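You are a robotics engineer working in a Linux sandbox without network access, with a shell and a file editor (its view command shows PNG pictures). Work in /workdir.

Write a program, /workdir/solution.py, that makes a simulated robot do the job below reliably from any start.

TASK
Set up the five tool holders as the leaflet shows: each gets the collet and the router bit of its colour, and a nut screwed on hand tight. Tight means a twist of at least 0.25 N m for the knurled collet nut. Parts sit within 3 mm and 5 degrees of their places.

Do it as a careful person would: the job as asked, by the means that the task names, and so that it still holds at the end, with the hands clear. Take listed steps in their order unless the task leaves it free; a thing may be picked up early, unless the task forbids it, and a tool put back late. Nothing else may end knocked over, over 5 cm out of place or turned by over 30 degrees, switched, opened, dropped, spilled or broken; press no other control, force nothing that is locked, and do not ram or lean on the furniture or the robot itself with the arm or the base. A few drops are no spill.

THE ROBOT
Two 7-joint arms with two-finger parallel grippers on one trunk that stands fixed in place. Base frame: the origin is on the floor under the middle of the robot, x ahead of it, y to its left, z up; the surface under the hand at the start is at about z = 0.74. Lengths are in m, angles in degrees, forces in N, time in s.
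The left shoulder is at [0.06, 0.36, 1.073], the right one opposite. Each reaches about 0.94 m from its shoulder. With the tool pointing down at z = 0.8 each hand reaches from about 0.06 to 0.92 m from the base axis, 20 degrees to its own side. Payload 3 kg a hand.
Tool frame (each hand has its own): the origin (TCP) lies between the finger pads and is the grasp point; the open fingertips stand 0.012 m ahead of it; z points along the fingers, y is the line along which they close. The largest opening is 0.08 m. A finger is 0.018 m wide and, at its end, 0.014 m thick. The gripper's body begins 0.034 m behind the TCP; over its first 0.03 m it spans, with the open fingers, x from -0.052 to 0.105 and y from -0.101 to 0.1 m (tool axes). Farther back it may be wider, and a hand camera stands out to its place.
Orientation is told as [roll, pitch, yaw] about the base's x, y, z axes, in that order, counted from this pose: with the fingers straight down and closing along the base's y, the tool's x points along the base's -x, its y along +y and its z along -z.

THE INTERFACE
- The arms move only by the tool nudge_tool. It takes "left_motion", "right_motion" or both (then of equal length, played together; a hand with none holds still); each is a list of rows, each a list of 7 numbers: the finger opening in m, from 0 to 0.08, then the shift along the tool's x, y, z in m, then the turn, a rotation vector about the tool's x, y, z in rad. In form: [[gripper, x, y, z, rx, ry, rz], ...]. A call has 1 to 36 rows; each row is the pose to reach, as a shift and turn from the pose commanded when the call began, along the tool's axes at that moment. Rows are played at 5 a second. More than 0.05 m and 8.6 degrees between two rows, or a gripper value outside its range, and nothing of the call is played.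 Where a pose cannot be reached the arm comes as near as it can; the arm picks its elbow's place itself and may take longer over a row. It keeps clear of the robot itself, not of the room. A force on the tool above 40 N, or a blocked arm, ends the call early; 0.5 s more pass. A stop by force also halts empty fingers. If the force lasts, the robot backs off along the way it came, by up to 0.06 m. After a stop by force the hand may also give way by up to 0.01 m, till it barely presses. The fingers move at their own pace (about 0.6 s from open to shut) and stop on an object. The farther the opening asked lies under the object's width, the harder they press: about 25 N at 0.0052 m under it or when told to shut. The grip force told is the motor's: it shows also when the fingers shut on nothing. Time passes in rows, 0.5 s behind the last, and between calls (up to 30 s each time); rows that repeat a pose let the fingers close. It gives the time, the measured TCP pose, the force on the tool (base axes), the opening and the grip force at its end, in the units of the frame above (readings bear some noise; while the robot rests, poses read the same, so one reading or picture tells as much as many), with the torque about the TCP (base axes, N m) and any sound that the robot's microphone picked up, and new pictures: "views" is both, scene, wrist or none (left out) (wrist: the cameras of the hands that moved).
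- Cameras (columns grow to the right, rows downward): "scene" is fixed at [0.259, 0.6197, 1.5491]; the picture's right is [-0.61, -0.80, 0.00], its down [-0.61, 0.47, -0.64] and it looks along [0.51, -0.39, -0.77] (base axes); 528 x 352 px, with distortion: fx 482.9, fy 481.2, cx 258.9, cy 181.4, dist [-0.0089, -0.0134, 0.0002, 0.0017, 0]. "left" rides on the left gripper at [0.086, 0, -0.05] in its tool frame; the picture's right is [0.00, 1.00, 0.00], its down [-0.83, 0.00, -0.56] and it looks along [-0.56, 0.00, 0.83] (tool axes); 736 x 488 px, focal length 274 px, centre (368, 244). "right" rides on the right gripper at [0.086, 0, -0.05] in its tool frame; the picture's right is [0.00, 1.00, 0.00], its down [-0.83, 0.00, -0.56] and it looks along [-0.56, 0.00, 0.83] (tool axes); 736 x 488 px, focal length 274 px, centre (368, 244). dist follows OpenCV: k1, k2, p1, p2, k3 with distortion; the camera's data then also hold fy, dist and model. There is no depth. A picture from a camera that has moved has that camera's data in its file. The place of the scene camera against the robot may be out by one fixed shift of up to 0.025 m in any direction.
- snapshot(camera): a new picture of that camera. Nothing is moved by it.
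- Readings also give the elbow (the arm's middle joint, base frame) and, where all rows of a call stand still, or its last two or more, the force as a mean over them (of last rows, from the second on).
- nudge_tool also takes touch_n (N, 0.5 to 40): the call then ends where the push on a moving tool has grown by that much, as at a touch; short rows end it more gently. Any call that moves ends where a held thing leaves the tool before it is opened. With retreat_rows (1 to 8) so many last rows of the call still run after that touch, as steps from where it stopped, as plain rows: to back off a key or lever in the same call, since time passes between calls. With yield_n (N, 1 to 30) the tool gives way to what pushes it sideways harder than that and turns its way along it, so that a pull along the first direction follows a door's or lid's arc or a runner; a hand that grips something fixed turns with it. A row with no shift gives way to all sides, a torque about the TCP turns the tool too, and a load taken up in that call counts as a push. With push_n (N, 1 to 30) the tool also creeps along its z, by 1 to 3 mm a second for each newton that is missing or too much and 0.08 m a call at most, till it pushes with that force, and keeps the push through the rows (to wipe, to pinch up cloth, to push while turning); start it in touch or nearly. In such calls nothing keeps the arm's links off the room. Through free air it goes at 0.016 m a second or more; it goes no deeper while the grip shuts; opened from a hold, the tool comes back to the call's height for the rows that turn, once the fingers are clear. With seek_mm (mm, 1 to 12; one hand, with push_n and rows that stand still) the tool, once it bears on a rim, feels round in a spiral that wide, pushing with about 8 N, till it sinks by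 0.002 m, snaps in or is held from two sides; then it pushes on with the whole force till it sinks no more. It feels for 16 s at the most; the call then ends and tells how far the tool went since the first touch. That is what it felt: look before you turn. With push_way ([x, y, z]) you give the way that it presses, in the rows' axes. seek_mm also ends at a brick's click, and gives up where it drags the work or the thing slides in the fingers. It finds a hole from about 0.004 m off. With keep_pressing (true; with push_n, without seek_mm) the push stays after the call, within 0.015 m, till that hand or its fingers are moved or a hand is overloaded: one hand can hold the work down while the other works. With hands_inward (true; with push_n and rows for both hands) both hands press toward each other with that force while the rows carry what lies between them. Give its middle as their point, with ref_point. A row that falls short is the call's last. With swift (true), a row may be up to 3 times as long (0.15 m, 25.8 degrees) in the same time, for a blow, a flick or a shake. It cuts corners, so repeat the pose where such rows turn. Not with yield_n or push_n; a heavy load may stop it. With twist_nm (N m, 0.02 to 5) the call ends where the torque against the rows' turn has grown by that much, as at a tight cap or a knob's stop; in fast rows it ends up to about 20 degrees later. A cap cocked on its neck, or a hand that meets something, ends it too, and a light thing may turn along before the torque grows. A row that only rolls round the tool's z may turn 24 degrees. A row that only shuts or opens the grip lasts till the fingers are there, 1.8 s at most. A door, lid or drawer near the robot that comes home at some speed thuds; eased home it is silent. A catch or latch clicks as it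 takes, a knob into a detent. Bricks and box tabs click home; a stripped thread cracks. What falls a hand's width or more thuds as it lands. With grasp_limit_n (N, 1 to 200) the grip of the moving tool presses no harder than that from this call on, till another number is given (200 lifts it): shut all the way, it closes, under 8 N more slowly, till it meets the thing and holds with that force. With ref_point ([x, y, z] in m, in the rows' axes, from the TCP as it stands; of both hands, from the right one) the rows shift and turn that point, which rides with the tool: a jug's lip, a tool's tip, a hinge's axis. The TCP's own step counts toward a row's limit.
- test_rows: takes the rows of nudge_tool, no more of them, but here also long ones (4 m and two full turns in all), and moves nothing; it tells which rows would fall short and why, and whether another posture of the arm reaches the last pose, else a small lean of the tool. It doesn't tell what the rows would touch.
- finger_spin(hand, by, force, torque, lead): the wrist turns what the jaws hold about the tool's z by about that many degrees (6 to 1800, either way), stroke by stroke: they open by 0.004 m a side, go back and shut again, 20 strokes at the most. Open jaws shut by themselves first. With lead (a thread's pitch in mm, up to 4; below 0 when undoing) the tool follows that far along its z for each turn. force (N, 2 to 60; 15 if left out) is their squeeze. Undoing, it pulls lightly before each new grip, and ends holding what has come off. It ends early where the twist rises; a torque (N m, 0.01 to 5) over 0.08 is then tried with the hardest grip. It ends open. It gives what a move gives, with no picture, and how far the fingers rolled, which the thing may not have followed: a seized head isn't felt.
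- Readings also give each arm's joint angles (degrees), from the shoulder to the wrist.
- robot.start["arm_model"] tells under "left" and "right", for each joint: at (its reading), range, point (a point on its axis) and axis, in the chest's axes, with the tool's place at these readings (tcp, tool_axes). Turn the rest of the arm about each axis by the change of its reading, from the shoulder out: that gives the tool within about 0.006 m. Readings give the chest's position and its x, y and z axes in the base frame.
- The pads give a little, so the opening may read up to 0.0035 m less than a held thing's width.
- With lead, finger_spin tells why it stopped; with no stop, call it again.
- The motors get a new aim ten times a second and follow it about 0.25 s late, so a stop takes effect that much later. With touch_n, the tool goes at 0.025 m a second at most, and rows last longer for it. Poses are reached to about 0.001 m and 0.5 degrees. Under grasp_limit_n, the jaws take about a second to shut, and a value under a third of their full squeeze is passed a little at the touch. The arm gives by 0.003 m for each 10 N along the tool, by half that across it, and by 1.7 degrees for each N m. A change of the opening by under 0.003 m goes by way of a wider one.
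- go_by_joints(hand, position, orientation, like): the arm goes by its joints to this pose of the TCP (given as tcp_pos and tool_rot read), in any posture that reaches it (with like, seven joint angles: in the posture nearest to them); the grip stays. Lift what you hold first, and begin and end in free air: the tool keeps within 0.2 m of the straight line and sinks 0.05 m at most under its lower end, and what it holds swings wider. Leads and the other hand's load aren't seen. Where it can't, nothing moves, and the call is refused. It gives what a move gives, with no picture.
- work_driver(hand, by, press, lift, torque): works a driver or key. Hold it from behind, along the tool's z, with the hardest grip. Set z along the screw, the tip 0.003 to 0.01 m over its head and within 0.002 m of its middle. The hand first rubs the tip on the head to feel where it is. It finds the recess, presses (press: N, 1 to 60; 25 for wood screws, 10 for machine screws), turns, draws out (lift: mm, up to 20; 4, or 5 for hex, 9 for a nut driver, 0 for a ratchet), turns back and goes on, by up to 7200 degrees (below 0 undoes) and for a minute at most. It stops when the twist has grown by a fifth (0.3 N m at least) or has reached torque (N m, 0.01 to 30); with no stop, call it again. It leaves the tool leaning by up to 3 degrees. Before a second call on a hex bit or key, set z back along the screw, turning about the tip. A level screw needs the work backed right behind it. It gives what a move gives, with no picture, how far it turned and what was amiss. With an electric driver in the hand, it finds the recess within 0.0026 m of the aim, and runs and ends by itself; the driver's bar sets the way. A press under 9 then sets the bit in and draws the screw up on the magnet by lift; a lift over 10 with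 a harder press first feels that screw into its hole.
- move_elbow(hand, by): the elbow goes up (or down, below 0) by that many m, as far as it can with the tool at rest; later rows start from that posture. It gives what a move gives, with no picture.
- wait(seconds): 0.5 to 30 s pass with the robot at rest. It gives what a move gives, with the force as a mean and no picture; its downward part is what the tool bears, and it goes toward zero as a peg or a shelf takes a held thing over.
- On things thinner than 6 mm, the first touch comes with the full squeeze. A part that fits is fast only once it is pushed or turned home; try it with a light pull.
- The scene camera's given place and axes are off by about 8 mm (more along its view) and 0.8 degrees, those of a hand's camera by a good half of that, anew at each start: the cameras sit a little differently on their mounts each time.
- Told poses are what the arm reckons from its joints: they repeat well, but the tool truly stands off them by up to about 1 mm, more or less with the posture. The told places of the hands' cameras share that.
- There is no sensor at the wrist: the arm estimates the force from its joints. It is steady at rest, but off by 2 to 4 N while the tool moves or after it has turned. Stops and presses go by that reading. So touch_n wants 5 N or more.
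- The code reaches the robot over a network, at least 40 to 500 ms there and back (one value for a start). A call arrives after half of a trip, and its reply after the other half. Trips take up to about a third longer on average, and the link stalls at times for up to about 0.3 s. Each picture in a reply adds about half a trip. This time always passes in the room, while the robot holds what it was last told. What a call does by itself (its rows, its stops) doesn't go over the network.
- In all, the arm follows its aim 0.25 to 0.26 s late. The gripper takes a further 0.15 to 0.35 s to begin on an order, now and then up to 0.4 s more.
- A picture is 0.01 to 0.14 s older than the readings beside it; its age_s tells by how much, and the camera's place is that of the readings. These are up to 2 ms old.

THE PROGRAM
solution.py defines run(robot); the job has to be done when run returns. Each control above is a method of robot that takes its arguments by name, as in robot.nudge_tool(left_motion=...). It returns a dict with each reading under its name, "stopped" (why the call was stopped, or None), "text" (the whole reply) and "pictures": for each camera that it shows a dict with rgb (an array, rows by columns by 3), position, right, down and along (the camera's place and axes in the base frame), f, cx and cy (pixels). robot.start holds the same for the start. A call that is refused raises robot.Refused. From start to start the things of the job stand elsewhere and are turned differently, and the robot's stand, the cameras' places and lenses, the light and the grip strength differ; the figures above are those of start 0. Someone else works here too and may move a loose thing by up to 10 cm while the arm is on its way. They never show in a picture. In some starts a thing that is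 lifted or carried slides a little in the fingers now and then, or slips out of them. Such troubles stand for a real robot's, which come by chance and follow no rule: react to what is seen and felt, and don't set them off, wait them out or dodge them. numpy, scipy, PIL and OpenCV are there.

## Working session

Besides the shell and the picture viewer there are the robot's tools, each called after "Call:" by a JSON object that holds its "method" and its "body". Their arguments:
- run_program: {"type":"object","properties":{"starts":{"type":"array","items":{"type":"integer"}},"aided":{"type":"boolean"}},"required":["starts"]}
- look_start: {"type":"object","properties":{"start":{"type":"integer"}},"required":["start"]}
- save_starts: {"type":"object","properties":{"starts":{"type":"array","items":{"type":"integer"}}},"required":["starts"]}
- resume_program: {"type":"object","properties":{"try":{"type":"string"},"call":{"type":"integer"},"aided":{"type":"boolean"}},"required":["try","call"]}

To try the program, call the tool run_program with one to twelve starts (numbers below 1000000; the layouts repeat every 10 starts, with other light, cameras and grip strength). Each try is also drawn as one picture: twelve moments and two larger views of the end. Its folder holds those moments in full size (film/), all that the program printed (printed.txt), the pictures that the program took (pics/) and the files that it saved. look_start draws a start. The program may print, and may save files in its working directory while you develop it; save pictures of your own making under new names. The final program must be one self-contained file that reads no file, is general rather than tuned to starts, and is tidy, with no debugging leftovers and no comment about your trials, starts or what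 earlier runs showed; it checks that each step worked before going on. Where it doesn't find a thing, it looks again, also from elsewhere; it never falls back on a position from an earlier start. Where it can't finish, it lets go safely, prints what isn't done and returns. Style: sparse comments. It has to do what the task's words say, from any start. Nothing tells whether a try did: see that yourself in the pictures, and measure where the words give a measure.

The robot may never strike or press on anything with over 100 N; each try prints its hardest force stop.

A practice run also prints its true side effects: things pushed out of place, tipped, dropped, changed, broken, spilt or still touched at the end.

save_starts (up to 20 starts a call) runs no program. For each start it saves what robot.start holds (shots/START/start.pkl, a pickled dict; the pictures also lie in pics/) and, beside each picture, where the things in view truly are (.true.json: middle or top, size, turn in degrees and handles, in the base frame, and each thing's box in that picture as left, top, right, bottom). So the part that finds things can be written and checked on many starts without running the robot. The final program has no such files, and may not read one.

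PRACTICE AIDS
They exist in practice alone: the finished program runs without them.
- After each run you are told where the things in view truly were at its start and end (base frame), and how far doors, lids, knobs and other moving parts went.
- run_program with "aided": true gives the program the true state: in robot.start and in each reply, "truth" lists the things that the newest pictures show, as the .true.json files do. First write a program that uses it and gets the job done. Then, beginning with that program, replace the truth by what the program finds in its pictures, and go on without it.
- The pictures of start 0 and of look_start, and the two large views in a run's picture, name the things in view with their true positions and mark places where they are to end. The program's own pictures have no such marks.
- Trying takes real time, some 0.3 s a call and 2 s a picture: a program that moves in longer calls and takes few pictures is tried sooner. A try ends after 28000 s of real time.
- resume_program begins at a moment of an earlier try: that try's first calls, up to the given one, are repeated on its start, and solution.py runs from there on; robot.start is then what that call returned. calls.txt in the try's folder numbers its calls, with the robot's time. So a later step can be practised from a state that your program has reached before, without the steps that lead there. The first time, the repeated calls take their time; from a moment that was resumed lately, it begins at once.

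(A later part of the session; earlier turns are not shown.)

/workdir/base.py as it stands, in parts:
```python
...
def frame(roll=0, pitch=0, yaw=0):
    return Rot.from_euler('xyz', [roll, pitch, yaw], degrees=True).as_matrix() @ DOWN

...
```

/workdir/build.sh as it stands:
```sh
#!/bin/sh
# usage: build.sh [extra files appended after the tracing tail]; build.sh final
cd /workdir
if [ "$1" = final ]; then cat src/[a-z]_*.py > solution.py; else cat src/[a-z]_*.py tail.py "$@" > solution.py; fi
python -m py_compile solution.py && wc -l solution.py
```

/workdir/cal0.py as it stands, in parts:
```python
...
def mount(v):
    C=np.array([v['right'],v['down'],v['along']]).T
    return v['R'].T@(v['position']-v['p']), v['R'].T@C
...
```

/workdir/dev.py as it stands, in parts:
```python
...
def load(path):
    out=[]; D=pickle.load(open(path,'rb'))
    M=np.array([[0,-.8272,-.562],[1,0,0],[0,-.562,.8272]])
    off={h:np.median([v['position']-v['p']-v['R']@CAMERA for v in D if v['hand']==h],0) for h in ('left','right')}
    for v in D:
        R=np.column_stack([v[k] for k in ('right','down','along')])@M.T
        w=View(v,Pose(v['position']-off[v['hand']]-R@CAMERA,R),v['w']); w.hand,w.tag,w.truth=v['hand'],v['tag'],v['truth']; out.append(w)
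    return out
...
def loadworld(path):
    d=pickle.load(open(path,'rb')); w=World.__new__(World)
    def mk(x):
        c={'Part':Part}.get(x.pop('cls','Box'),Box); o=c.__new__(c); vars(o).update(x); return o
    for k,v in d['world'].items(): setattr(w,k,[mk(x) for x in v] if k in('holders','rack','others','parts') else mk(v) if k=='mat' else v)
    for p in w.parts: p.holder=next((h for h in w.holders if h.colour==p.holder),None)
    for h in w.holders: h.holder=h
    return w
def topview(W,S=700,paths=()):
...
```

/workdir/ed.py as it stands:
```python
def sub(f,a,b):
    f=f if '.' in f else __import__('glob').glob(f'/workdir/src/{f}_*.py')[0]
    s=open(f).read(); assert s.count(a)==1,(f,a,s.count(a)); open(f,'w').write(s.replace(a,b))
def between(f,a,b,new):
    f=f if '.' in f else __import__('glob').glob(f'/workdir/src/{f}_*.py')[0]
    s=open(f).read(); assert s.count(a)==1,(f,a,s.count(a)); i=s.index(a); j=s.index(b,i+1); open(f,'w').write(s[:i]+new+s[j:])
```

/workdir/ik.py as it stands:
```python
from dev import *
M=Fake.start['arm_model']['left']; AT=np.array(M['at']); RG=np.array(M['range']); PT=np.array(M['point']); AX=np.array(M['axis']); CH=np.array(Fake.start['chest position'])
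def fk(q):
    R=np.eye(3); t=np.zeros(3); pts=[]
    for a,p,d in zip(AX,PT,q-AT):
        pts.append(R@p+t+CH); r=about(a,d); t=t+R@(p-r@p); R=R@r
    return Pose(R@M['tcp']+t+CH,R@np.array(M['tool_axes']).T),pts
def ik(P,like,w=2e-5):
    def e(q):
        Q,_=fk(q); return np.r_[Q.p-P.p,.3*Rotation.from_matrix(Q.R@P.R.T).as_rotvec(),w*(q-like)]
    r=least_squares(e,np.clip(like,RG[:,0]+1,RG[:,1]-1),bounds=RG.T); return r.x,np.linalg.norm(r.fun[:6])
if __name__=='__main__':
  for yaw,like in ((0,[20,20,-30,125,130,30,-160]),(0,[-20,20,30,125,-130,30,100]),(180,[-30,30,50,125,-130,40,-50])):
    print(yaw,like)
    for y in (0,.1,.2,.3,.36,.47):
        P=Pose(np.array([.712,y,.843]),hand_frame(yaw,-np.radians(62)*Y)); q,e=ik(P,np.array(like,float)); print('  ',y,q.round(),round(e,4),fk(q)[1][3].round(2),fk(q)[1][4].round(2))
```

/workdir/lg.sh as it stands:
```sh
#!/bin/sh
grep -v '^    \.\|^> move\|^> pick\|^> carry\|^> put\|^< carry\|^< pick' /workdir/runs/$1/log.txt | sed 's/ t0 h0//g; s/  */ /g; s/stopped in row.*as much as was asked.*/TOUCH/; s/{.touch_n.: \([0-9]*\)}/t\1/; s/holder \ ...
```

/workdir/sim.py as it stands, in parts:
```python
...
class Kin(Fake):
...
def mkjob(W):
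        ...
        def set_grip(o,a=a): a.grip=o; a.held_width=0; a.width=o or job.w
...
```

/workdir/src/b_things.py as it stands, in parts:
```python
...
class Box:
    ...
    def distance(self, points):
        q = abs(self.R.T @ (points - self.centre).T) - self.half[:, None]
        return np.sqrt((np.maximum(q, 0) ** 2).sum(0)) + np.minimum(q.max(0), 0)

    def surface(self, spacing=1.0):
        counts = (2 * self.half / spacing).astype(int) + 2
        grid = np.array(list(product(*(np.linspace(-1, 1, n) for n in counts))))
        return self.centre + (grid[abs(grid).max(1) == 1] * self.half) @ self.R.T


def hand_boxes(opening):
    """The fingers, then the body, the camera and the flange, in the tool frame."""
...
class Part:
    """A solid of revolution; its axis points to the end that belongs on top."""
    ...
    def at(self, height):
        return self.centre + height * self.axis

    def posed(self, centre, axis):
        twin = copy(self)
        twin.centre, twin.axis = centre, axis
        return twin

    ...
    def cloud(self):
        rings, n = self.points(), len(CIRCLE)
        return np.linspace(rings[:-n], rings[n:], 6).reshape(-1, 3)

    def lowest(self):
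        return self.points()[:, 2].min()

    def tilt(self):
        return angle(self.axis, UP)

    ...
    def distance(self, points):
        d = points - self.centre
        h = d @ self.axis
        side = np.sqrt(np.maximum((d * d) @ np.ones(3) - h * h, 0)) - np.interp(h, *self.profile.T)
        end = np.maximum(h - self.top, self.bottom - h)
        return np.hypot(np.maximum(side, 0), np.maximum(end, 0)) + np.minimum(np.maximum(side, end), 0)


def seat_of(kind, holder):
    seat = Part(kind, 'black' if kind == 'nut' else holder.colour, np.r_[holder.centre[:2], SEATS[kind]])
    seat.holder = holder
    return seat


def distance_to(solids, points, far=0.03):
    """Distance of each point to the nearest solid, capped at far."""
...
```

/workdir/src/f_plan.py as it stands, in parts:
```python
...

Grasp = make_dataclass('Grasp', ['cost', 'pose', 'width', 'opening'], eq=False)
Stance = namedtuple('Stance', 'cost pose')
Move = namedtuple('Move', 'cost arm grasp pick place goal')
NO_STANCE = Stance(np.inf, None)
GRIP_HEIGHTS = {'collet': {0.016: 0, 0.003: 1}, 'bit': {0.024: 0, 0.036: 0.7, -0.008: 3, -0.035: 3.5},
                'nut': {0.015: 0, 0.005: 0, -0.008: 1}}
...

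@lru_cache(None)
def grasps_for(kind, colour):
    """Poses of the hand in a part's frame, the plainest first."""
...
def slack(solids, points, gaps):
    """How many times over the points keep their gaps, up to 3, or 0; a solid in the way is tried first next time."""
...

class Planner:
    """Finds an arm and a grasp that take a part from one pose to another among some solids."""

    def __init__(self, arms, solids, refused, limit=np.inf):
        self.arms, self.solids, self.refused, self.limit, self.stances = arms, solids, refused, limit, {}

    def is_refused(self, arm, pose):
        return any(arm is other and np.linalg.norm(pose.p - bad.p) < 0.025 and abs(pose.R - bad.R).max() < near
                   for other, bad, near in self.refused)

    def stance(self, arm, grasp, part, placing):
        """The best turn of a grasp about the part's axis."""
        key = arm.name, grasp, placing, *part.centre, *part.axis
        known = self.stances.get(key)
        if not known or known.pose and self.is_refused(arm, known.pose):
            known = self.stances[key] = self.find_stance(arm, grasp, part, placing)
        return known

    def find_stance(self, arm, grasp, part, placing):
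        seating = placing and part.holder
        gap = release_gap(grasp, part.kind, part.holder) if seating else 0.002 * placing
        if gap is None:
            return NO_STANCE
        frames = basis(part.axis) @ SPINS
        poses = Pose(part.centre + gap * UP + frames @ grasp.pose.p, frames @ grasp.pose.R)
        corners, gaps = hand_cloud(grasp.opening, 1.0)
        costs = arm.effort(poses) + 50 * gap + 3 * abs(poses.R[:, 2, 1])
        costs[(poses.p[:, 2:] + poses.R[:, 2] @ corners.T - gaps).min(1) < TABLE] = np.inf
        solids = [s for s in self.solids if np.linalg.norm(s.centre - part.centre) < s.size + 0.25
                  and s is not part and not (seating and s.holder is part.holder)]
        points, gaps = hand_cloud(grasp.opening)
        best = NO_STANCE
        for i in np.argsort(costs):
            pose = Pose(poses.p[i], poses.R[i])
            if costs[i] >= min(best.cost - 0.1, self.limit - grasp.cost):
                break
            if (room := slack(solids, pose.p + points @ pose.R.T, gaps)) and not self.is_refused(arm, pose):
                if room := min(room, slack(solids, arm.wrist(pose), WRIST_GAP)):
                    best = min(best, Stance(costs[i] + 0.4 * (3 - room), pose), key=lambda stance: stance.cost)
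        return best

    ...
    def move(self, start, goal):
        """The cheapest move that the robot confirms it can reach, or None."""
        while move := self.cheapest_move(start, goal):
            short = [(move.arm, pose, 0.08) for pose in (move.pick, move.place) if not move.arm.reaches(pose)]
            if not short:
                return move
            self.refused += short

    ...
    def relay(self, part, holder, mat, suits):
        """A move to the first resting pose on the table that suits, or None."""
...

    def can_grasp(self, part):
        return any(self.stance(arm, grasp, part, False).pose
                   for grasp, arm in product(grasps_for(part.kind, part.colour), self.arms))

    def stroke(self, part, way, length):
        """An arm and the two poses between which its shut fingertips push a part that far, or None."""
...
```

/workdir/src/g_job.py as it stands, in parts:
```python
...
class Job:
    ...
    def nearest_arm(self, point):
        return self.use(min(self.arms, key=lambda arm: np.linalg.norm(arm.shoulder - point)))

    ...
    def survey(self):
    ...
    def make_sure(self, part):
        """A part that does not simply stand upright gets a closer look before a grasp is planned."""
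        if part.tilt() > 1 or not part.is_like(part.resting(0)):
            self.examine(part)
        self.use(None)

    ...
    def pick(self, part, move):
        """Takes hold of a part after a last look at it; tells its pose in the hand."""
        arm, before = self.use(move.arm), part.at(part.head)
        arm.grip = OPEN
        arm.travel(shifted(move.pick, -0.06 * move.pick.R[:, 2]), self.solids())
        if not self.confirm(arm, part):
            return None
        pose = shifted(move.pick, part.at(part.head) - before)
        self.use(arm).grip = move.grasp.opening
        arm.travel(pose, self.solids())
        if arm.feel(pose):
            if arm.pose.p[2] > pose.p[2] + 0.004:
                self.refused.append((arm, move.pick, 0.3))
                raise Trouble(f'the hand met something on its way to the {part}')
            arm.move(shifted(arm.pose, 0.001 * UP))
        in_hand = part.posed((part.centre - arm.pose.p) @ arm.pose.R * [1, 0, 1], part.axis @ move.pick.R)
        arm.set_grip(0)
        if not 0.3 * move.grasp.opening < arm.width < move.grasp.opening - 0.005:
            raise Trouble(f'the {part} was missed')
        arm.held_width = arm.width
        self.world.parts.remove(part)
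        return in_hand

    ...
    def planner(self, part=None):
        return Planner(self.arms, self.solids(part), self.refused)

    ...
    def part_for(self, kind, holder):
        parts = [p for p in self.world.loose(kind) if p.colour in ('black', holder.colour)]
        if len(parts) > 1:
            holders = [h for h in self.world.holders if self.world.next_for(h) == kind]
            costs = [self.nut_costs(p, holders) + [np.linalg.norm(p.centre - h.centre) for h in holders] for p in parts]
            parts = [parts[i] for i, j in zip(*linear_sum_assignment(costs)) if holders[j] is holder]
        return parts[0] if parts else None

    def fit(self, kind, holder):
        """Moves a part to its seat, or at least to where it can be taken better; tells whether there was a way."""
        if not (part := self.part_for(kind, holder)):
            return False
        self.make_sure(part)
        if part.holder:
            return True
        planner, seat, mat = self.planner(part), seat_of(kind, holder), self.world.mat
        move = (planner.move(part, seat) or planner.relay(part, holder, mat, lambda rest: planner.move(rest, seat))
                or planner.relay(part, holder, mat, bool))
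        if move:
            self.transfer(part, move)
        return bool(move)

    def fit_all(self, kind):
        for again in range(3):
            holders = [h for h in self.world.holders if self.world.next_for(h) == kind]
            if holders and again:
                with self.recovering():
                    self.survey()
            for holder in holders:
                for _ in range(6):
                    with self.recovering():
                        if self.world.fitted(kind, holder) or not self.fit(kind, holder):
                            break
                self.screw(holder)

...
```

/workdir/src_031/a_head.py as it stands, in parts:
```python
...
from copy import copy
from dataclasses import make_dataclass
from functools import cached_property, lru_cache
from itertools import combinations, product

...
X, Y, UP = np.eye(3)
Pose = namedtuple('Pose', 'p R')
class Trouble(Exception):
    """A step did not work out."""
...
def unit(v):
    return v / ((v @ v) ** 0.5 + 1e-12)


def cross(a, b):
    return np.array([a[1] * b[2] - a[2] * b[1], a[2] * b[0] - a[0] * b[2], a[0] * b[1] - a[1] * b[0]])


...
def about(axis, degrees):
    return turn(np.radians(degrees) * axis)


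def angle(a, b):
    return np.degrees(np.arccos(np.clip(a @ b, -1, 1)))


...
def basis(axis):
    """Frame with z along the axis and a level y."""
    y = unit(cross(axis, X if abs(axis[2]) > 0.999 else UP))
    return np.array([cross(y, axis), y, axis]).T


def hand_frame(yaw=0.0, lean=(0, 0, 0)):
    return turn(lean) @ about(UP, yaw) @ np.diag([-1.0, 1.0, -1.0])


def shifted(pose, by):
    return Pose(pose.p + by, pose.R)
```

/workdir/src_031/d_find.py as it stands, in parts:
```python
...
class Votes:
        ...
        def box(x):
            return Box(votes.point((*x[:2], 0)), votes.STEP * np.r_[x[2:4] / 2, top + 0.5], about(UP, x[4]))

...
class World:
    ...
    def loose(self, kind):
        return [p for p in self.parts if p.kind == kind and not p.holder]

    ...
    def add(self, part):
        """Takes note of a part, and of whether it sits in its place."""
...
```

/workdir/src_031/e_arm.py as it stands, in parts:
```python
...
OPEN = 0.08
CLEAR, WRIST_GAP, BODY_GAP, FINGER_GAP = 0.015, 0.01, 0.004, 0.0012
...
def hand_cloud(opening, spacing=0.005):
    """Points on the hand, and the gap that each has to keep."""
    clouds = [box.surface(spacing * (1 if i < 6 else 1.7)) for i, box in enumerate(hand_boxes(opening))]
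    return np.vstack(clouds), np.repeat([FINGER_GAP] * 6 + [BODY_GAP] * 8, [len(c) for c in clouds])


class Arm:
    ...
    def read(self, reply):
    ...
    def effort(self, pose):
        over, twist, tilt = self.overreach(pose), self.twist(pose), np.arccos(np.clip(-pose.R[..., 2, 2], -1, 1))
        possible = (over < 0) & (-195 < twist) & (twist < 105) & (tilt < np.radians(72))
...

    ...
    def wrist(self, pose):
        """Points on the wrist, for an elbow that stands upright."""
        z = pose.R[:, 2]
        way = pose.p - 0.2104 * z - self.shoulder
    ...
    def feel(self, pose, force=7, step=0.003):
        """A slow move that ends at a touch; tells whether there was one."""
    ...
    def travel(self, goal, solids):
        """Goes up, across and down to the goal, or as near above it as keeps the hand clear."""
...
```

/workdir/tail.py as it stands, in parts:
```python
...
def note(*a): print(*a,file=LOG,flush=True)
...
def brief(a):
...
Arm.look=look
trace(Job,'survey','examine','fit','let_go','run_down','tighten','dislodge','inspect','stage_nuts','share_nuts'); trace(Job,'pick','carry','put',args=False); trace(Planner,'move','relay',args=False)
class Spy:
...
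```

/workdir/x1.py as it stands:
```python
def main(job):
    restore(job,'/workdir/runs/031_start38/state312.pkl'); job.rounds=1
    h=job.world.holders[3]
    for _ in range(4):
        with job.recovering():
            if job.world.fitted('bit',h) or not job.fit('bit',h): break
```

```bash
cd /workdir && export OPENBLAS_NUM_THREADS=1 && python - <<'E'
from ed import *
between('f',"Grasp = make_dataclass","Stance = namedtuple","")
sub('a',"from dataclasses import make_dataclass\n","")
between('f',"@lru_cache(None)\ndef grasps_for","@lru_cache(None)\ndef release_gap",'''class Grasp:
    """A pose of the hand in a part's frame. Met askew, a lying part swings round to it as the fingers shut."""

    def __init__(self, part, cost, pose, width, room, skew):
        self.cost, self.pose, self.skew = cost + 0.8 * (room < 0.02) + abs(skew) / 20, pose, skew
        self.width, self.approach = round(width, 3), about(X, skew) @ pose.R
        self.opening = round((width + room + 0.018 * abs(np.sin(np.radians(skew)))) / np.cos(np.radians(skew)), 3)
        self.held = part.posed(-pose.p @ pose.R, pose.R[2])

    def fits(self, part):
        points, gaps = hand_cloud(self.opening)
        return self.opening <= OPEN and (part.distance(self.pose.p + points @ self.approach.T) > gaps).all()


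@lru_cache(None)
def grasps_for(kind, colour):
    """The ways to hold a part, the plainest first."""
    part, grasps, squarely = Part(kind, colour, np.zeros(3)), [], [(0.02, 0), (0.01, 0)]
    pitches = [a for a in range(-175, 181, 5) if a % 10 == 0 or abs(a) < 60]
    for (height, cost), pitch, aside in product(GRIP_HEIGHTS[kind].items(), pitches, (0, .003, .006, .0085, .011)):
        if not aside or 20 <= abs(pitch) <= 160 and (kind == 'bit' or aside < 0.007):
            pose = Pose(height * UP + aside * np.sign(pitch) * X, about(Y, pitch) @ hand_frame())
            radius = part.profile[0, 1] if kind == 'bit' and height < 0 else part.radius
            askew = [(0.007, a) for a in (30, -30, 55, -55) if kind == 'bit' and aside and 50 <= abs(pitch) <= 130]
            grasps += [Grasp(part, cost + abs(pitch) / 60 + 150 * aside, pose, 2 * radius, *way)
                       for way in squarely + askew]
    for a, aside, way in product((90, -90), (0.003, 0.007), squarely) if kind != 'bit' else ():
        R = about(X, a)
        grasps.append(Grasp(part, 3.5 + 150 * aside, Pose(-aside * R[:, 2], R), part.top - part.bottom, *way))
    return sorted((grasp for grasp in grasps if grasp.fits(part)), key=lambda grasp: grasp.cost)


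''')
sub('f',"""        if gap is None:
            return NO_STANCE
""","""        if gap is None or grasp.skew and (seating or abs(part.tilt() - 90) > 10):
            return NO_STANCE
""")
sub('f',"""        poses = Pose(part.centre + gap * UP + frames @ grasp.pose.p, frames @ grasp.pose.R)
""","""        poses = Pose(part.centre + gap * UP + frames @ grasp.pose.p,
                     frames @ (grasp.pose.R if placing else grasp.approach))
""")
sub('f',"""                if room := min(room, slack(solids, arm.wrist(pose), WRIST_GAP)):
""","""                if grasp.skew:
                    room = min(room, slack(solids, pose.p + grasp.held.cloud() @ pose.R.T, FINGER_GAP))
                if room := min(room, slack(solids, arm.wrist(pose), WRIST_GAP)):
""")
s=open('src/f_plan.py').read(); s=s[:s.index("\n    def can_grasp")]
s+='''
    def is_free(self, arm, pose, solids):
        points, gaps = hand_cloud(0)
        return (slack(solids, pose.p + points @ pose.R.T, gaps) and arm.effort(pose) < np.inf
                and slack(solids, arm.wrist(pose), WRIST_GAP) and not self.is_refused(arm, pose))

    def shove(self, arm, part, mat):
        """The ends of the stroke by which the shut fingertips best bring a part into the open, or None."""
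        solids = [s for s in self.solids if np.linalg.norm(s.centre - part.centre) < s.size + 0.4]
        walls, lengths = [s for s in solids if s.kind == 'box'], np.arange(0, 0.25, 0.005)
        best, most = None, 0.002
        for heading in (0, 180, 90, 270, 70, 110, 250, 290):
            way = about(UP, heading) @ basis(part.axis)[:, 1]
            steps = lengths[:, None] * way
            room = np.minimum(distance_to(walls, part.centre + steps, 0.075), -mat.distance(part.centre + steps))
            gains = room - room[0] - 0.1 * lengths
            gains[np.cumsum(distance_to(solids, part.cloud() + steps[:, None]).min(1) < -0.002) > 0] = 0
            for start in islice((q for q in behind(part, way) if self.is_free(arm, q, solids)), 3 * (gains.max() > most)):
                for step, gain in zip(steps, gains[:gains.argmax() + 1]):
                    if not self.is_free(arm, shifted(start, step), solids):
                        break
                    if gain > most:
                        best, most = (start, shifted(start, step)), gain
        return best
'''
open('src/f_plan.py','w').write(s)
sub('f',"class Planner:",'''def behind(part, way):
    """Poses of the shut fingertips for pushing a part that way, the most upright first."""
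    if abs(way @ part.axis) > 0.5:
        aims = [part.at(-np.sign(way @ part.axis) * part.top) + s * cross(way, UP) for s in (0, 0.005, -0.005)]
    else:
        aims = [part.at(h) for h in sorted(np.arange(0.005 + part.bottom, part.top, 0.005), key=abs)]
    for lean, yaw, aim in product((0, 15, -15, 30, -30, 45, -45), range(0, 360, 30), aims):
        R = hand_frame(yaw, np.radians(lean) * about(UP, yaw) @ Y)
        tips = np.vstack([box.surface(0.005) for box in hand_boxes(0)[:6]]) @ R.T if aim is aims[0] else tips
        line = np.r_[aim[:2], part.lowest() + 0.002 - tips[:, 2].min()] - np.arange(0.07, 0, -0.002)[:, None] * way
        clear = distance_to([part], line[:, None] + tips).min(1) > 0.002
        yield Pose(line[clear.argmin() - 1], R)


class Planner:''')
sub('a',"from itertools import combinations, product","from itertools import combinations, islice, product")
sub('g',"""        in_hand = part.posed((part.centre - arm.pose.p) @ arm.pose.R * [1, 0, 1], part.axis @ move.pick.R)
        arm.set_grip(0)
        if not 0.3 * move.grasp.opening < arm.width < move.grasp.opening - 0.005:
""","""        held = move.grasp.held
        in_hand = held.posed(held.centre + (pose.p - arm.pose.p) @ pose.R * [1, 0, 1], held.axis)
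        arm.set_grip(0)
        if not 0.45 * move.grasp.width < arm.width < move.grasp.opening - 0.005:
""")
E
cat > mc_run.py <<'E'
from sim import *
cases=pickle.load(open('mc_bits.pkl','rb')); k0=int(sys.argv[1]); sel=[int(a) for a in sys.argv[2:]] or range(k0,len(cases),4)
for k in sel:
    f,c,centre,axis=cases[k]; W=loadworld(f); part=next(p for p in W.loose('bit') if p.colour==c); part.centre,part.axis=centre,axis
    job,R=mkjob(W); P=job.planner(part); t=time.time(); out=[brief(part)]
    for _ in range(4):
        g=next((g for g,a in product(grasps_for('bit',c),P.arms) if P.stance(a,g,part,False).pose),None)
        if g: out+=['grasp',(g.pose.p*1e3)[::2],g.skew]; break
        s=P.shove(job.nearest_arm(part.centre),part,W.mat)
        if not s: out+=['NONE']; break
        out+=['SHOVE',(s[1].p-s[0].p)[:2].round(3),round(angle(s[1].R[:,2],-UP))]; part.centre=part.centre+s[1].p-s[0].p
    print(k,*out,round(time.time()-t),flush=True)
E
(timeout 560 python mc_run.py 0 > o1 2>&1 &  timeout 560 python mc_run.py 2 > o2 2>&1; wait); cat o1 o2
```

```text
0 <orange bit [ 0.828 -0.055  0.75 ] t88 h86> grasp [11. 24.] -55 2
4 <green bit [0.65  0.042 0.749] t88 h63> NONE 6
8 <blue bit [ 0.63  -0.045  0.749] t88 h102> grasp [-8.5 24. ] -30 2
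12 <red bit [0.631 0.28  0.746] t88 h117> grasp [11. 36.] 0 1
16 <orange bit [ 0.793 -0.095  0.75 ] t88 h107> grasp [-11.  -8.] 0 1
20 <green bit [ 0.672 -0.065  0.749] t88 h87> NONE 9
24 <yellow bit [ 0.646 -0.005  0.747] t88 h95> NONE 4
28 <red bit [0.635 0.206 0.746] t88 h140> SHOVE [-0.006 -0.008] 0 SHOVE [-0.02   0.035] 30 grasp [ 8.5 24. ] 0 9
32 <orange bit [ 0.835 -0.085  0.75 ] t88 h111> grasp [-8.5 24. ] -30 1
36 <blue bit [ 0.649 -0.086  0.749] t88 h126> grasp [-11.  24.] 0 1
40 <yellow bit [ 0.671 -0.035  0.747] t88 h86> NONE 8
44 <red bit [0.645 0.26  0.746] t88 h57> grasp [-11.  24.] 55 1
48 <green bit [ 0.685 -0.079  0.749] t88 h65> grasp [ 6. 24.] 0 0
52 <blue bit [ 0.735 -0.077  0.749] t88 h-3> grasp [-11. -35.] 0 2
56 <yellow bit [0.69  0.128 0.747] t88 h90> SHOVE [-0.01  0.  ] 15 NONE 6
60 <orange bit [0.777 0.126 0.75 ] t88 h84> SHOVE [0.004 0.009] 0 SHOVE [0.013 0.027] 15 grasp [-11. -35.] 55 17
64 <green bit [0.66  0.152 0.749] t88 h89> SHOVE [-0.004 -0.009] 30 NONE 7
68 <blue bit [0.66  0.206 0.749] t88 h61> SHOVE [-0.052  0.029] 15 grasp [-11.  24.] 0 5
72 <red bit [0.854 0.42  0.746] t88 h102> grasp [-11.  24.] 0 0
76 <orange bit [0.77  0.044 0.75 ] t88 h91> NONE 8
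80 <green bit [0.648 0.172 0.749] t88 h73> grasp [-8.5 24. ] 55 2
84 <yellow bit [ 0.64  -0.025  0.747] t88 h161> grasp [-8.5 36. ] 0 0
88 <red bit [0.631 0.149 0.746] t88 h97> grasp [11. -8.] 55 2
92 <orange bit [ 0.705 -0.231  0.75 ] t88 h166> SHOVE [ 0.017 -0.011] 0 grasp [ 8.5 24. ] -30 9
96 <blue bit [ 0.628 -0.216  0.749] t88 h109> grasp [-8.5 24. ] -30 1
100 <yellow bit [0.837 0.014 0.747] t88 h77> NONE 2
104 <red bit [ 0.65  -0.14   0.746] t88 h67> grasp [-11.  24.] 55 1
108 <green bit [ 0.639 -0.275  0.749] t88 h130> grasp [-11.  24.] 0 0
112 <blue bit [ 0.655 -0.112  0.749] t88 h101> SHOVE [-0.049 -0.009] 30 grasp [-11.  24.] 0 6
116 <yellow bit [ 0.663 -0.146  0.747] t88 h68> SHOVE [-0.056  0.022] 30 grasp [-11.  24.] 0 5
120 <orange bit [ 0.797 -0.224  0.75 ] t88 h129> grasp [-11.  24.] 0 0
124 <green bit [ 0.675 -0.113  0.749] t88 h88> NONE 8
128 <blue bit [ 0.621 -0.122  0.749] t88 h106> grasp [-11.  36.] 0 1
132 <orange bit [ 0.817 -0.023  0.75 ] t88 h68> grasp [ -8.5 -35. ] 0 1
136 <green bit [0.631 0.024 0.749] t88 h82> grasp [ 8.5 -8. ] 0 1
140 <blue bit [ 0.671 -0.047  0.749] t88 h39> grasp [-11.  -8.] 30 3
144 <red bit [ 0.689 -0.04   0.746] t88 h113> grasp [-11.  -8.] 0 1
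2 <orange bit [ 0.806 -0.021  0.75 ] t88 h118> NONE 5
6 <blue bit [ 0.648 -0.016  0.749] t88 h93> grasp [-11. -35.] 0 3
10 <yellow bit [ 0.641 -0.03   0.747] t88 h129> grasp [-11.  24.] 0 1
14 <red bit [0.626 0.154 0.746] t88 h86> SHOVE [-0.02   0.001] 15 grasp [-11.  24.] 30 6
18 <green bit [ 0.661 -0.028  0.749] t88 h81> SHOVE [-0.009 -0.054] 30 NONE 18
22 <blue bit [0.665 0.009 0.749] t88 h99> SHOVE [-0.012 -0.064] 15 NONE 13
26 <yellow bit [0.647 0.09  0.747] t88 h104> SHOVE [-0.017  0.025] 30 SHOVE [-0.005 -0.001] 0 grasp [-11.  24.] -30 8
30 <orange bit [ 0.777 -0.143  0.75 ] t88 h173> NONE 8
34 <green bit [ 0.649 -0.073  0.749] t88 h129> grasp [-11.  24.] 0 0
38 <blue bit [ 0.617 -0.125  0.749] t88 h110> grasp [-11.  24.] 0 0
42 <red bit [0.676 0.07  0.746] t88 h95> SHOVE [-0.019 -0.073] 30 SHOVE [-0.015 -0.001] 15 SHOVE [-0.004  0.009] 15 NONE 17
46 <orange bit [ 0.812 -0.089  0.75 ] t88 h70> grasp [-11.  24.] -30 1
50 <green bit [ 0.671 -0.086  0.749] t88 h143> grasp [-8.5 24. ] 0 0
54 <yellow bit [0.71  0.236 0.747] t88 h81> SHOVE [-0.03   0.005] 15 NONE 7
58 <red bit [0.693 0.029 0.746] t88 h118> SHOVE [-0.031 -0.016] 15 SHOVE [-0.004  0.003] 0 NONE 11
62 <orange bit [0.793 0.107 0.75 ] t88 h48> grasp [ -8.5 -35. ] -30 2
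66 <blue bit [ 0.636 -0.029  0.749] t88 h1> SHOVE [ 0.18  -0.061] 0 grasp [-6. 24.] 0 10
70 <yellow bit [0.769 0.188 0.747] t88 h92> NONE 8
74 <red bit [0.837 0.354 0.746] t88 h131> grasp [11. 36.] 0 1
78 <green bit [0.661 0.034 0.749] t88 h108> NONE 9
82 <blue bit [0.642 0.199 0.749] t88 h60> SHOVE [-0.015 -0.026] 15 SHOVE [-0.009  0.005] 0 grasp [ -8.5 -35. ] 0 12
86 <yellow bit [0.628 0.143 0.747] t88 h110> grasp [-8.5 36. ] -30 1
90 <orange bit [ 0.79  -0.224  0.75 ] t88 h104> grasp [-11. -35.] 0 1
94 <green bit [ 0.782 -0.195  0.749] t88 h97> SHOVE [0.01  0.001] 0 NONE 7
98 <blue bit [ 0.65  -0.218  0.749] t88 h126> grasp [-11.  36.] 0 0
102 <red bit [ 0.631 -0.096  0.746] t88 h84> SHOVE [-0.009 -0.018] 0 NONE 6
106 <orange bit [ 0.776 -0.291  0.75 ] t88 h84> grasp [ -8.5 -35. ] 0 1
110 <green bit [ 0.634 -0.283  0.749] t88 h31> grasp [-11.  -8.] 30 2
114 <yellow bit [ 0.664 -0.232  0.747] t88 h93> SHOVE [-0.017 -0.057] 30 grasp [-8.5 24. ] 55 8
118 <red bit [ 0.632 -0.267  0.746] t88 h143> grasp [-11.  24.] 0 0
122 <orange bit [ 0.849 -0.215  0.75 ] t88 h97> grasp [11. 24.] 0 0
126 <blue bit [ 0.66  -0.016  0.749] t88 h86> SHOVE [-0.027 -0.059] 30 grasp [-11.  -8.] -55 11
130 <yellow bit [ 0.848 -0.214  0.747] t88 h55> grasp [-11.  24.] 0 0
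134 <orange bit [ 0.793 -0.006  0.75 ] t88 h80> grasp [-11. -35.] 0 1
138 <blue bit [ 0.67  -0.036  0.749] t88 h96> grasp [-8.5 24. ] 30 1
142 <yellow bit [0.641 0.04  0.747] t88 h73> grasp [-11. -35.] 0 1
146 <red bit [0.652 0.284 0.746] t88 h92> SHOVE [-0.02  -0.001] 15 NONE 6
```

```bash
cd /workdir && export OPENBLAS_NUM_THREADS=1 && A=$(grep NONE o1 | cut -d' ' -f1); B=$(grep NONE o2 | cut -d' ' -f1); echo $A $B > none.txt; sed 's/^    job,R=mkjob(W);/    W.parts=[p for p in W.parts if p.kind!="nut" or np.linalg.norm(p.centre-part.centre)>.13]; job,R=mkjob(W);/' mc_run.py > mc_run2.py; (timeout 560 python mc_run2.py 0 $A > o1 2>&1 &  timeout 560 python mc_run2.py 0 $B > o2 2>&1; wait); cat o1 o2
```

```text
4 <green bit [0.65  0.042 0.749] t88 h63> grasp [-8.5 24. ] 55 3
20 <green bit [ 0.672 -0.065  0.749] t88 h87> NONE 10
24 <yellow bit [ 0.646 -0.005  0.747] t88 h95> grasp [11. -8.] 55 3
40 <yellow bit [ 0.671 -0.035  0.747] t88 h86> NONE 9
56 <yellow bit [0.69  0.128 0.747] t88 h90> grasp [11. 24.] -55 2
64 <green bit [0.66  0.152 0.749] t88 h89> SHOVE [-0.025 -0.065] 30 grasp [ 8.5 24. ] 0 9
76 <orange bit [0.77  0.044 0.75 ] t88 h91> NONE 10
100 <yellow bit [0.837 0.014 0.747] t88 h77> NONE 2
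124 <green bit [ 0.675 -0.113  0.749] t88 h88> NONE 9
2 <orange bit [ 0.806 -0.021  0.75 ] t88 h118> NONE 6
18 <green bit [ 0.661 -0.028  0.749] t88 h81> SHOVE [-0.009 -0.054] 30 NONE 21
22 <blue bit [0.665 0.009 0.749] t88 h99> SHOVE [-0.018 -0.093] 15 grasp [-8.5 36. ] 55 14
30 <orange bit [ 0.777 -0.143  0.75 ] t88 h173> NONE 11
42 <red bit [0.676 0.07  0.746] t88 h95> SHOVE [-0.019 -0.073] 30 SHOVE [-0.05  -0.005] 15 grasp [-11.  36.] 0 17
54 <yellow bit [0.71  0.236 0.747] t88 h81> SHOVE [-0.054  0.009] 15 grasp [-11.  24.] 30 6
58 <red bit [0.693 0.029 0.746] t88 h118> SHOVE [-0.035 -0.019] 15 grasp [-11.  24.] 0 4
70 <yellow bit [0.769 0.188 0.747] t88 h92> NONE 8
78 <green bit [0.661 0.034 0.749] t88 h108> SHOVE [-0.048 -0.015] 30 grasp [-11.  24.] 0 9
94 <green bit [ 0.782 -0.195  0.749] t88 h97> grasp [  8.5 -35. ] 0 1
102 <red bit [ 0.631 -0.096  0.746] t88 h84> grasp [-11.  24.] 55 2
146 <red bit [0.652 0.284 0.746] t88 h92> SHOVE [-0.045 -0.002] 15 grasp [11. 24.] 30 6
```

```bash
cd /workdir && export OPENBLAS_NUM_THREADS=1 && cat > t29.py <<'E'
from sim import *
cases=pickle.load(open('mc_bits.pkl','rb')); ims=[]
for k in map(int,sys.argv[1:]):
    f,c,centre,axis=cases[k]; W=loadworld(f); part=next(p for p in W.loose('bit') if p.colour==c); part.centre,part.axis=centre,axis
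    im=topview(W,800); u,v=int((.85-centre[1])*800),int((1.15-.76)*800); ims.append(im[v-200:v+200,max(0,u-200):max(0,u-200)+400]); print(k,f)
cv2.imwrite('v/a.png',np.hstack(ims))
E
python t29.py 100 2 30 76
```

```text
100 runs/031_start36/state244.pkl
2 runs/031_start30/state171.pkl
30 runs/031_start32/state423.pkl
76 runs/031_start35/state255.pkl
```

View /workdir/v/a.png

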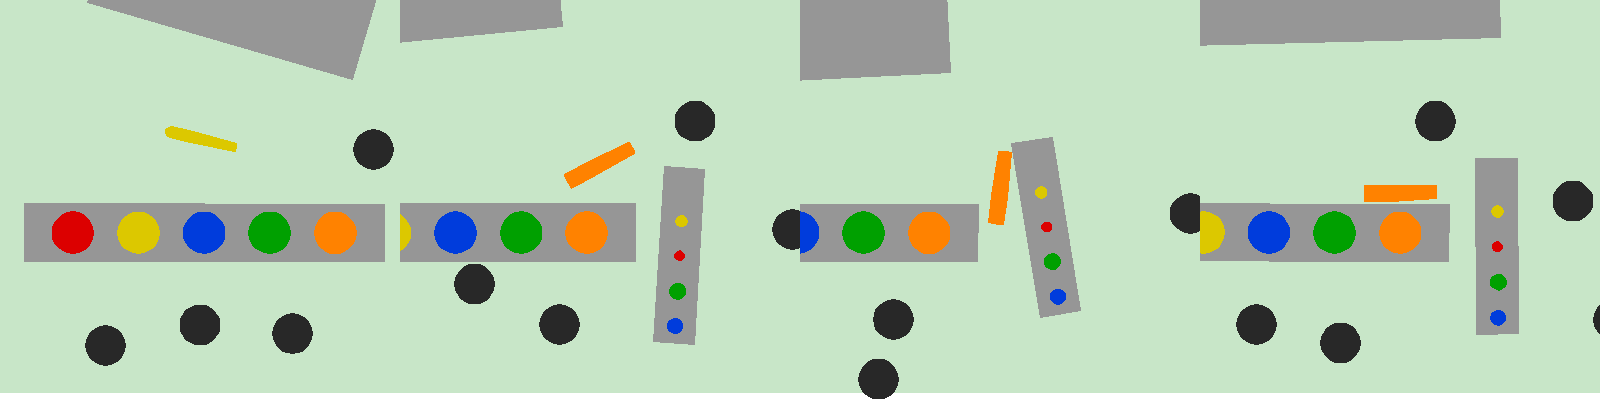

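```bash
cd /workdir && export OPENBLAS_NUM_THREADS=1 && python - <<'E'
from ed import *
sub('f',"for s in (0, 0.005, -0.005)]","for s in (0, .005, -.005, .01, -.01)]")
sub('f',"""            room = np.minimum(distance_to(walls, part.centre + steps, 0.075), -mat.distance(part.centre + steps))
""","""            places = part.centre + steps
            room = np.minimum(distance_to(walls, places, 0.075), -mat.distance(places))
            room -= np.maximum(np.linalg.norm(places - arm.shoulder, axis=1), 0.86)
""")
between('g',"    def fit(self, kind, holder):","    def fit_all",'''    def dislodge(self, part, holder):
        """Clears the neighbours away from a part that cannot be grasped, or else pushes it into the open."""
        def gap(other):
            return np.linalg.norm(other.centre - part.centre)

        for other in sorted(self.world.loose('nut') + self.world.loose('collet'), key=gap):
            if 0 < gap(other) < 0.12:
                self.make_sure(other)
                if move := self.planner(other).relay(other, holder, self.world.mat, lambda rest: gap(rest) > 0.15):
                    self.transfer(other, move)
                    return True
        arm = self.nearest_arm(part.centre)
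        if stroke := self.planner(part).shove(arm, part, self.world.mat):
            arm.set_grip(0)
            arm.travel(stroke[0], self.solids())
            if arm.feel(stroke[0]) or arm.feel(stroke[1]):
                self.refused.append((arm, stroke[0], 0.2))
                arm.move(shifted(arm.pose, 0.004 * unit(stroke[0].p - stroke[1].p)))
            self.survey()
        return bool(stroke)

    def fit(self, kind, holder):
        """Moves a part to its seat, or at least to where it can be taken better; tells whether there was a way."""
        if not (part := self.part_for(kind, holder)):
            return False
        self.make_sure(part)
        if part.holder:
            return True
        planner, seat, mat = self.planner(part), seat_of(kind, holder), self.world.mat
        move = (planner.move(part, seat) or planner.relay(part, holder, mat, lambda rest: planner.move(rest, seat))
                or planner.relay(part, holder, mat, bool))
        if not move:
            return self.dislodge(part, holder)
        self.transfer(part, move)
        return True

''')
sub('f',"        for _ in range(4):\n            spot","        for _ in range(5):\n            spot")
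E
cat noscrew.py; cat > inject.py <<'E'
PROB={'collet':.3,'bit':.6,'nut':.5}
_play,_transfer=Arm.play,Job.transfer
def transfer(self,part,move):
    rng=STATE.setdefault('rng',np.random.default_rng(int(abs(self.arms[0].mount[0])*1e9)))
    key=(part.kind,move.goal.holder and move.goal.holder.colour); seen=STATE.setdefault('seen',set())
    STATE['inject']=bool(move.goal.holder) and key not in seen and rng.random()<PROB[part.kind]; seen.add(key)
    return _transfer(self,part,move)
def play(self,poses,**o):
    if STATE.get('inject') and self.held_width and len(poses)>8 and not o:
        STATE['inject']=0; k=STATE['rng'].integers(4,len(poses)-2); a=max(0,k-6)
        if a: _play(self,poses[:a])
        rows=self.rows(poses[a:k+4])
        for r in list(rows.values())[0][k-a:]: r[0]=self.held_width+0.006
        self.read(self.robot.nudge_tool(**rows)); self.held_width=0
        note('   ',STATE['n'],self.pose.p,'INJECTED left the tool'); raise Trouble('slipped (injected)')
    return _play(self,poses,**o)
Arm.play,Job.transfer=play,transfer
E
sed -i "s/trace(Planner,'move','relay',args=False)/trace(Planner,'move','relay','shove',args=False)/" tail.py
./build.sh x1.py
```

```text
Job.screw=lambda self,holder:None
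1578 solution.py
```

Call:
{"method": "resume_program", "body": {"try": "031_start38", "call": 312, "aided": true}}

```text
start 38: the program ran to its end; ended at 947 s after 66 calls; force stops 0; side effects: none; picture: runs/033_start38/film.png
truly, at the start (base frame, m): collet middle [0.914, 0.216, 0.76], turned 158.0 degrees; spiral router bit middle [0.732, -0.295, 0.793], turned 177.0 degrees; collet middle [0.848, 0.207, 0.76], turned 10.0 degrees; ball nose router bit middle [0.776, -0.297, 0.793], turned -133.0 degrees; collet middle [0.59, -0.019, 0.76], turned -116.0 degrees; pointed router bit middle [0.644, -0.29, 0.793], turned -83.0 degrees; collet middle [0.655, 0.374, 0.76], turned 18.0 degrees; dovetail router bit middle [0.688, -0.293, 0.793], turned -33.0 degrees; collet middle [0.56, 0.056, 0.76], turned -56.0 degrees; straight router bit middle [0.82, -0.3, 0.793], turned 17.0 degrees; knurled collet nut middle [0.869, 0.128, 0.753], turned 57.0 degrees; knurled collet nut middle [0.857, 0.014, 0.753], turned 63.0 degrees; knurled collet nut middle [0.817, -0.133, 0.753], turned -22.0 degrees; knurled collet nut middle [0.652, -0.199, 0.753], turned -27.0 degrees; knurled collet nut middle [0.67, -0.442, 0.753], turned 25.0 degrees; collet block middle [0.7, 0.305, 0.75], turned -90.0 degrees
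truly, at the end (base frame, m): collet middle [0.72, 0.174, 0.832], turned 151.0 degrees; spiral router bit middle [0.732, -0.295, 0.793], turned 177.0 degrees; collet middle [0.72, 0.091, 0.832], turned 0.0 degrees; ball nose router bit middle [0.72, 0.091, 0.857], turned 89.0 degrees; collet middle [0.72, 0.009, 0.832], turned -113.0 degrees; pointed router bit middle [0.721, 0.009, 0.857], turned -58.0 degrees; collet middle [0.72, -0.072, 0.832], turned -20.0 degrees; dovetail router bit middle [0.72, -0.072, 0.857], turned -14.0 degrees; collet middle [0.72, -0.154, 0.832], turned -81.0 degrees; straight router bit middle [0.72, -0.155, 0.857], turned 28.0 degrees; knurled collet nut middle [0.604, 0.0, 0.753], turned 67.0 degrees; knurled collet nut middle [0.605, 0.105, 0.753], turned -107.0 degrees; knurled collet nut middle [0.817, -0.133, 0.753], turned -22.0 degrees; knurled collet nut middle [0.652, -0.199, 0.753], turned -27.0 degrees; knurled collet nut middle [0.67, -0.442, 0.753], turned 25.0 degrees; collet block middle [0.7, 0.305, 0.75], turned -90.0 degrees
```

```bash
cd /workdir && ./lg.sh 033_start38 240 | head -70
```

```text
> fit bit <yellow holder> [call 0 clock 0 real 1]
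> examine <yellow bit [ 0.7907 -0.2036 0.7466] t88 h98> [call 0 clock 0 real 1]
> relay [call 12 clock 780.9 real 47]
 test l every row is in reach
< move Move(3.7 left g[-0.0085 0. 0.024 ][ 0. -40. 0.] o0.034 pick[ 0.5813 -0.105 0.7559][ -0. 48. 180.] place[0.7129 0.094 0.882 ][ -0. -40. -20.] <yellow bit [0.7209 0.0911 0.857 ]>) 10s
< move Move(7.3 right g[ 0.011 0. -0.008][-0. 90. 0.] o0.03 pick[ 0.7919 -0.2129 0.7573][ -0. 2. -82.] place[ 0.6134 -0.105 0.7593][-0. 2. -0.] <yellow bit [ 0.605 -0.105 0.7466] t88 h180>) 0s
< relay Move(7.3 right g[ 0.011 0. -0.008][-0. 90. 0.] o0.03 pick[ 0.7919 -0.2129 0.7573][ -0. 2. -82.] place[ 0.6134 -0.105 0.7593][-0. 2. -0.] <yellow bit [ 0.605 -0.105 0.7466] t88 h180>) 13s
 shows True <yellow bit [ 0.791 -0.2039 0.7466] t88 h98> moved [0.1 0.7 0. ] q 0.82 err [ 1. -0.9 -0.4] t88 y-171.0 view 4
 21 r t7 [0.7923, -0.2121, 0.7575] [0.2, 1.9, -82.4] w 0.0297 F [-1.8, 1.9, 0.7] T [-0.3, -0.1, 0.03]
 25 r t7 [0.6138, -0.1048, 0.7575] [-0.2, 1.9, 0.0] w 0.0088 F [-0.9, -0.5, 0.0] T [0.07, -0.03, 0.02] STOPPED TOUCH
 shows True <yellow bit [ 0.605 -0.1063 0.7466] t88 h180> moved [-0. -1.3 0. ] q 0.91 err [-0. 0.7 -0.4] t88 y-88.0 view 5
< fit True 86s
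> fit bit <yellow holder> [call 29 clock 840.5 real 87]
> examine <yellow bit [ 0.605 -0.1063 0.7466] t88 h180> [call 29 clock 840.5 real 87]
< move Move(3.7 left g[-0.0085 0. 0.024 ][ 0. -40. 0.] o0.034 pick[ 0.5818 -0.1076 0.7559][ -0. 48. -179.] place[0.7129 0.094 0.882 ][ -0. -40. -20.] <yellow bit [0.7209 0.0911 0.857 ]>) 11s
 shows True <yellow bit [ 0.6055 -0.1067 0.7466] t88 h-179> moved [0.1 0.2 0. ] q 0.91 err [ 0.5 0.3 -0.4] t88 y-88.0 view 10
 47 l t7 [0.5815, -0.1075, 0.7553] [0.2, 48.2, -178.5] w 0.0339 F [-0.1, 1.2, 1.4] T [0.11, 0.08, -0.07]
 52 l t7 [0.7135, 0.0936, 0.8934] [0.2, -39.9, -20.3] w 0.0129 F [-0.5, 1.0, -1.3] T [-0.2, -0.09, 0.14]
 53 l t7 [0.7131, 0.0935, 0.8804] [0.2, -40.0, -20.3] w 0.0129 F [0.7, -0.8, 3.3] T [0.04, -0.02, -0.05]
 shows False <yellow bit [0.7209 0.0911 0.857 ]> moved [0. 0. 0.] q 0.91 err [0.9 0.1 0. ] t0 y89.0 view 11
> examine <yellow bit [0.7209 0.0911 0.857 ]> [call 57 clock 923.9 real 154]
< fit True 83s
END real 170 clock 946.4 calls 66
```

```bash
cd /workdir && ./build.sh noscrew.py inject.py; df -h /workdir | tail -1
```

```text
1590 solution.py
/dev/vda        252G  9.7G   72G  12% /
```

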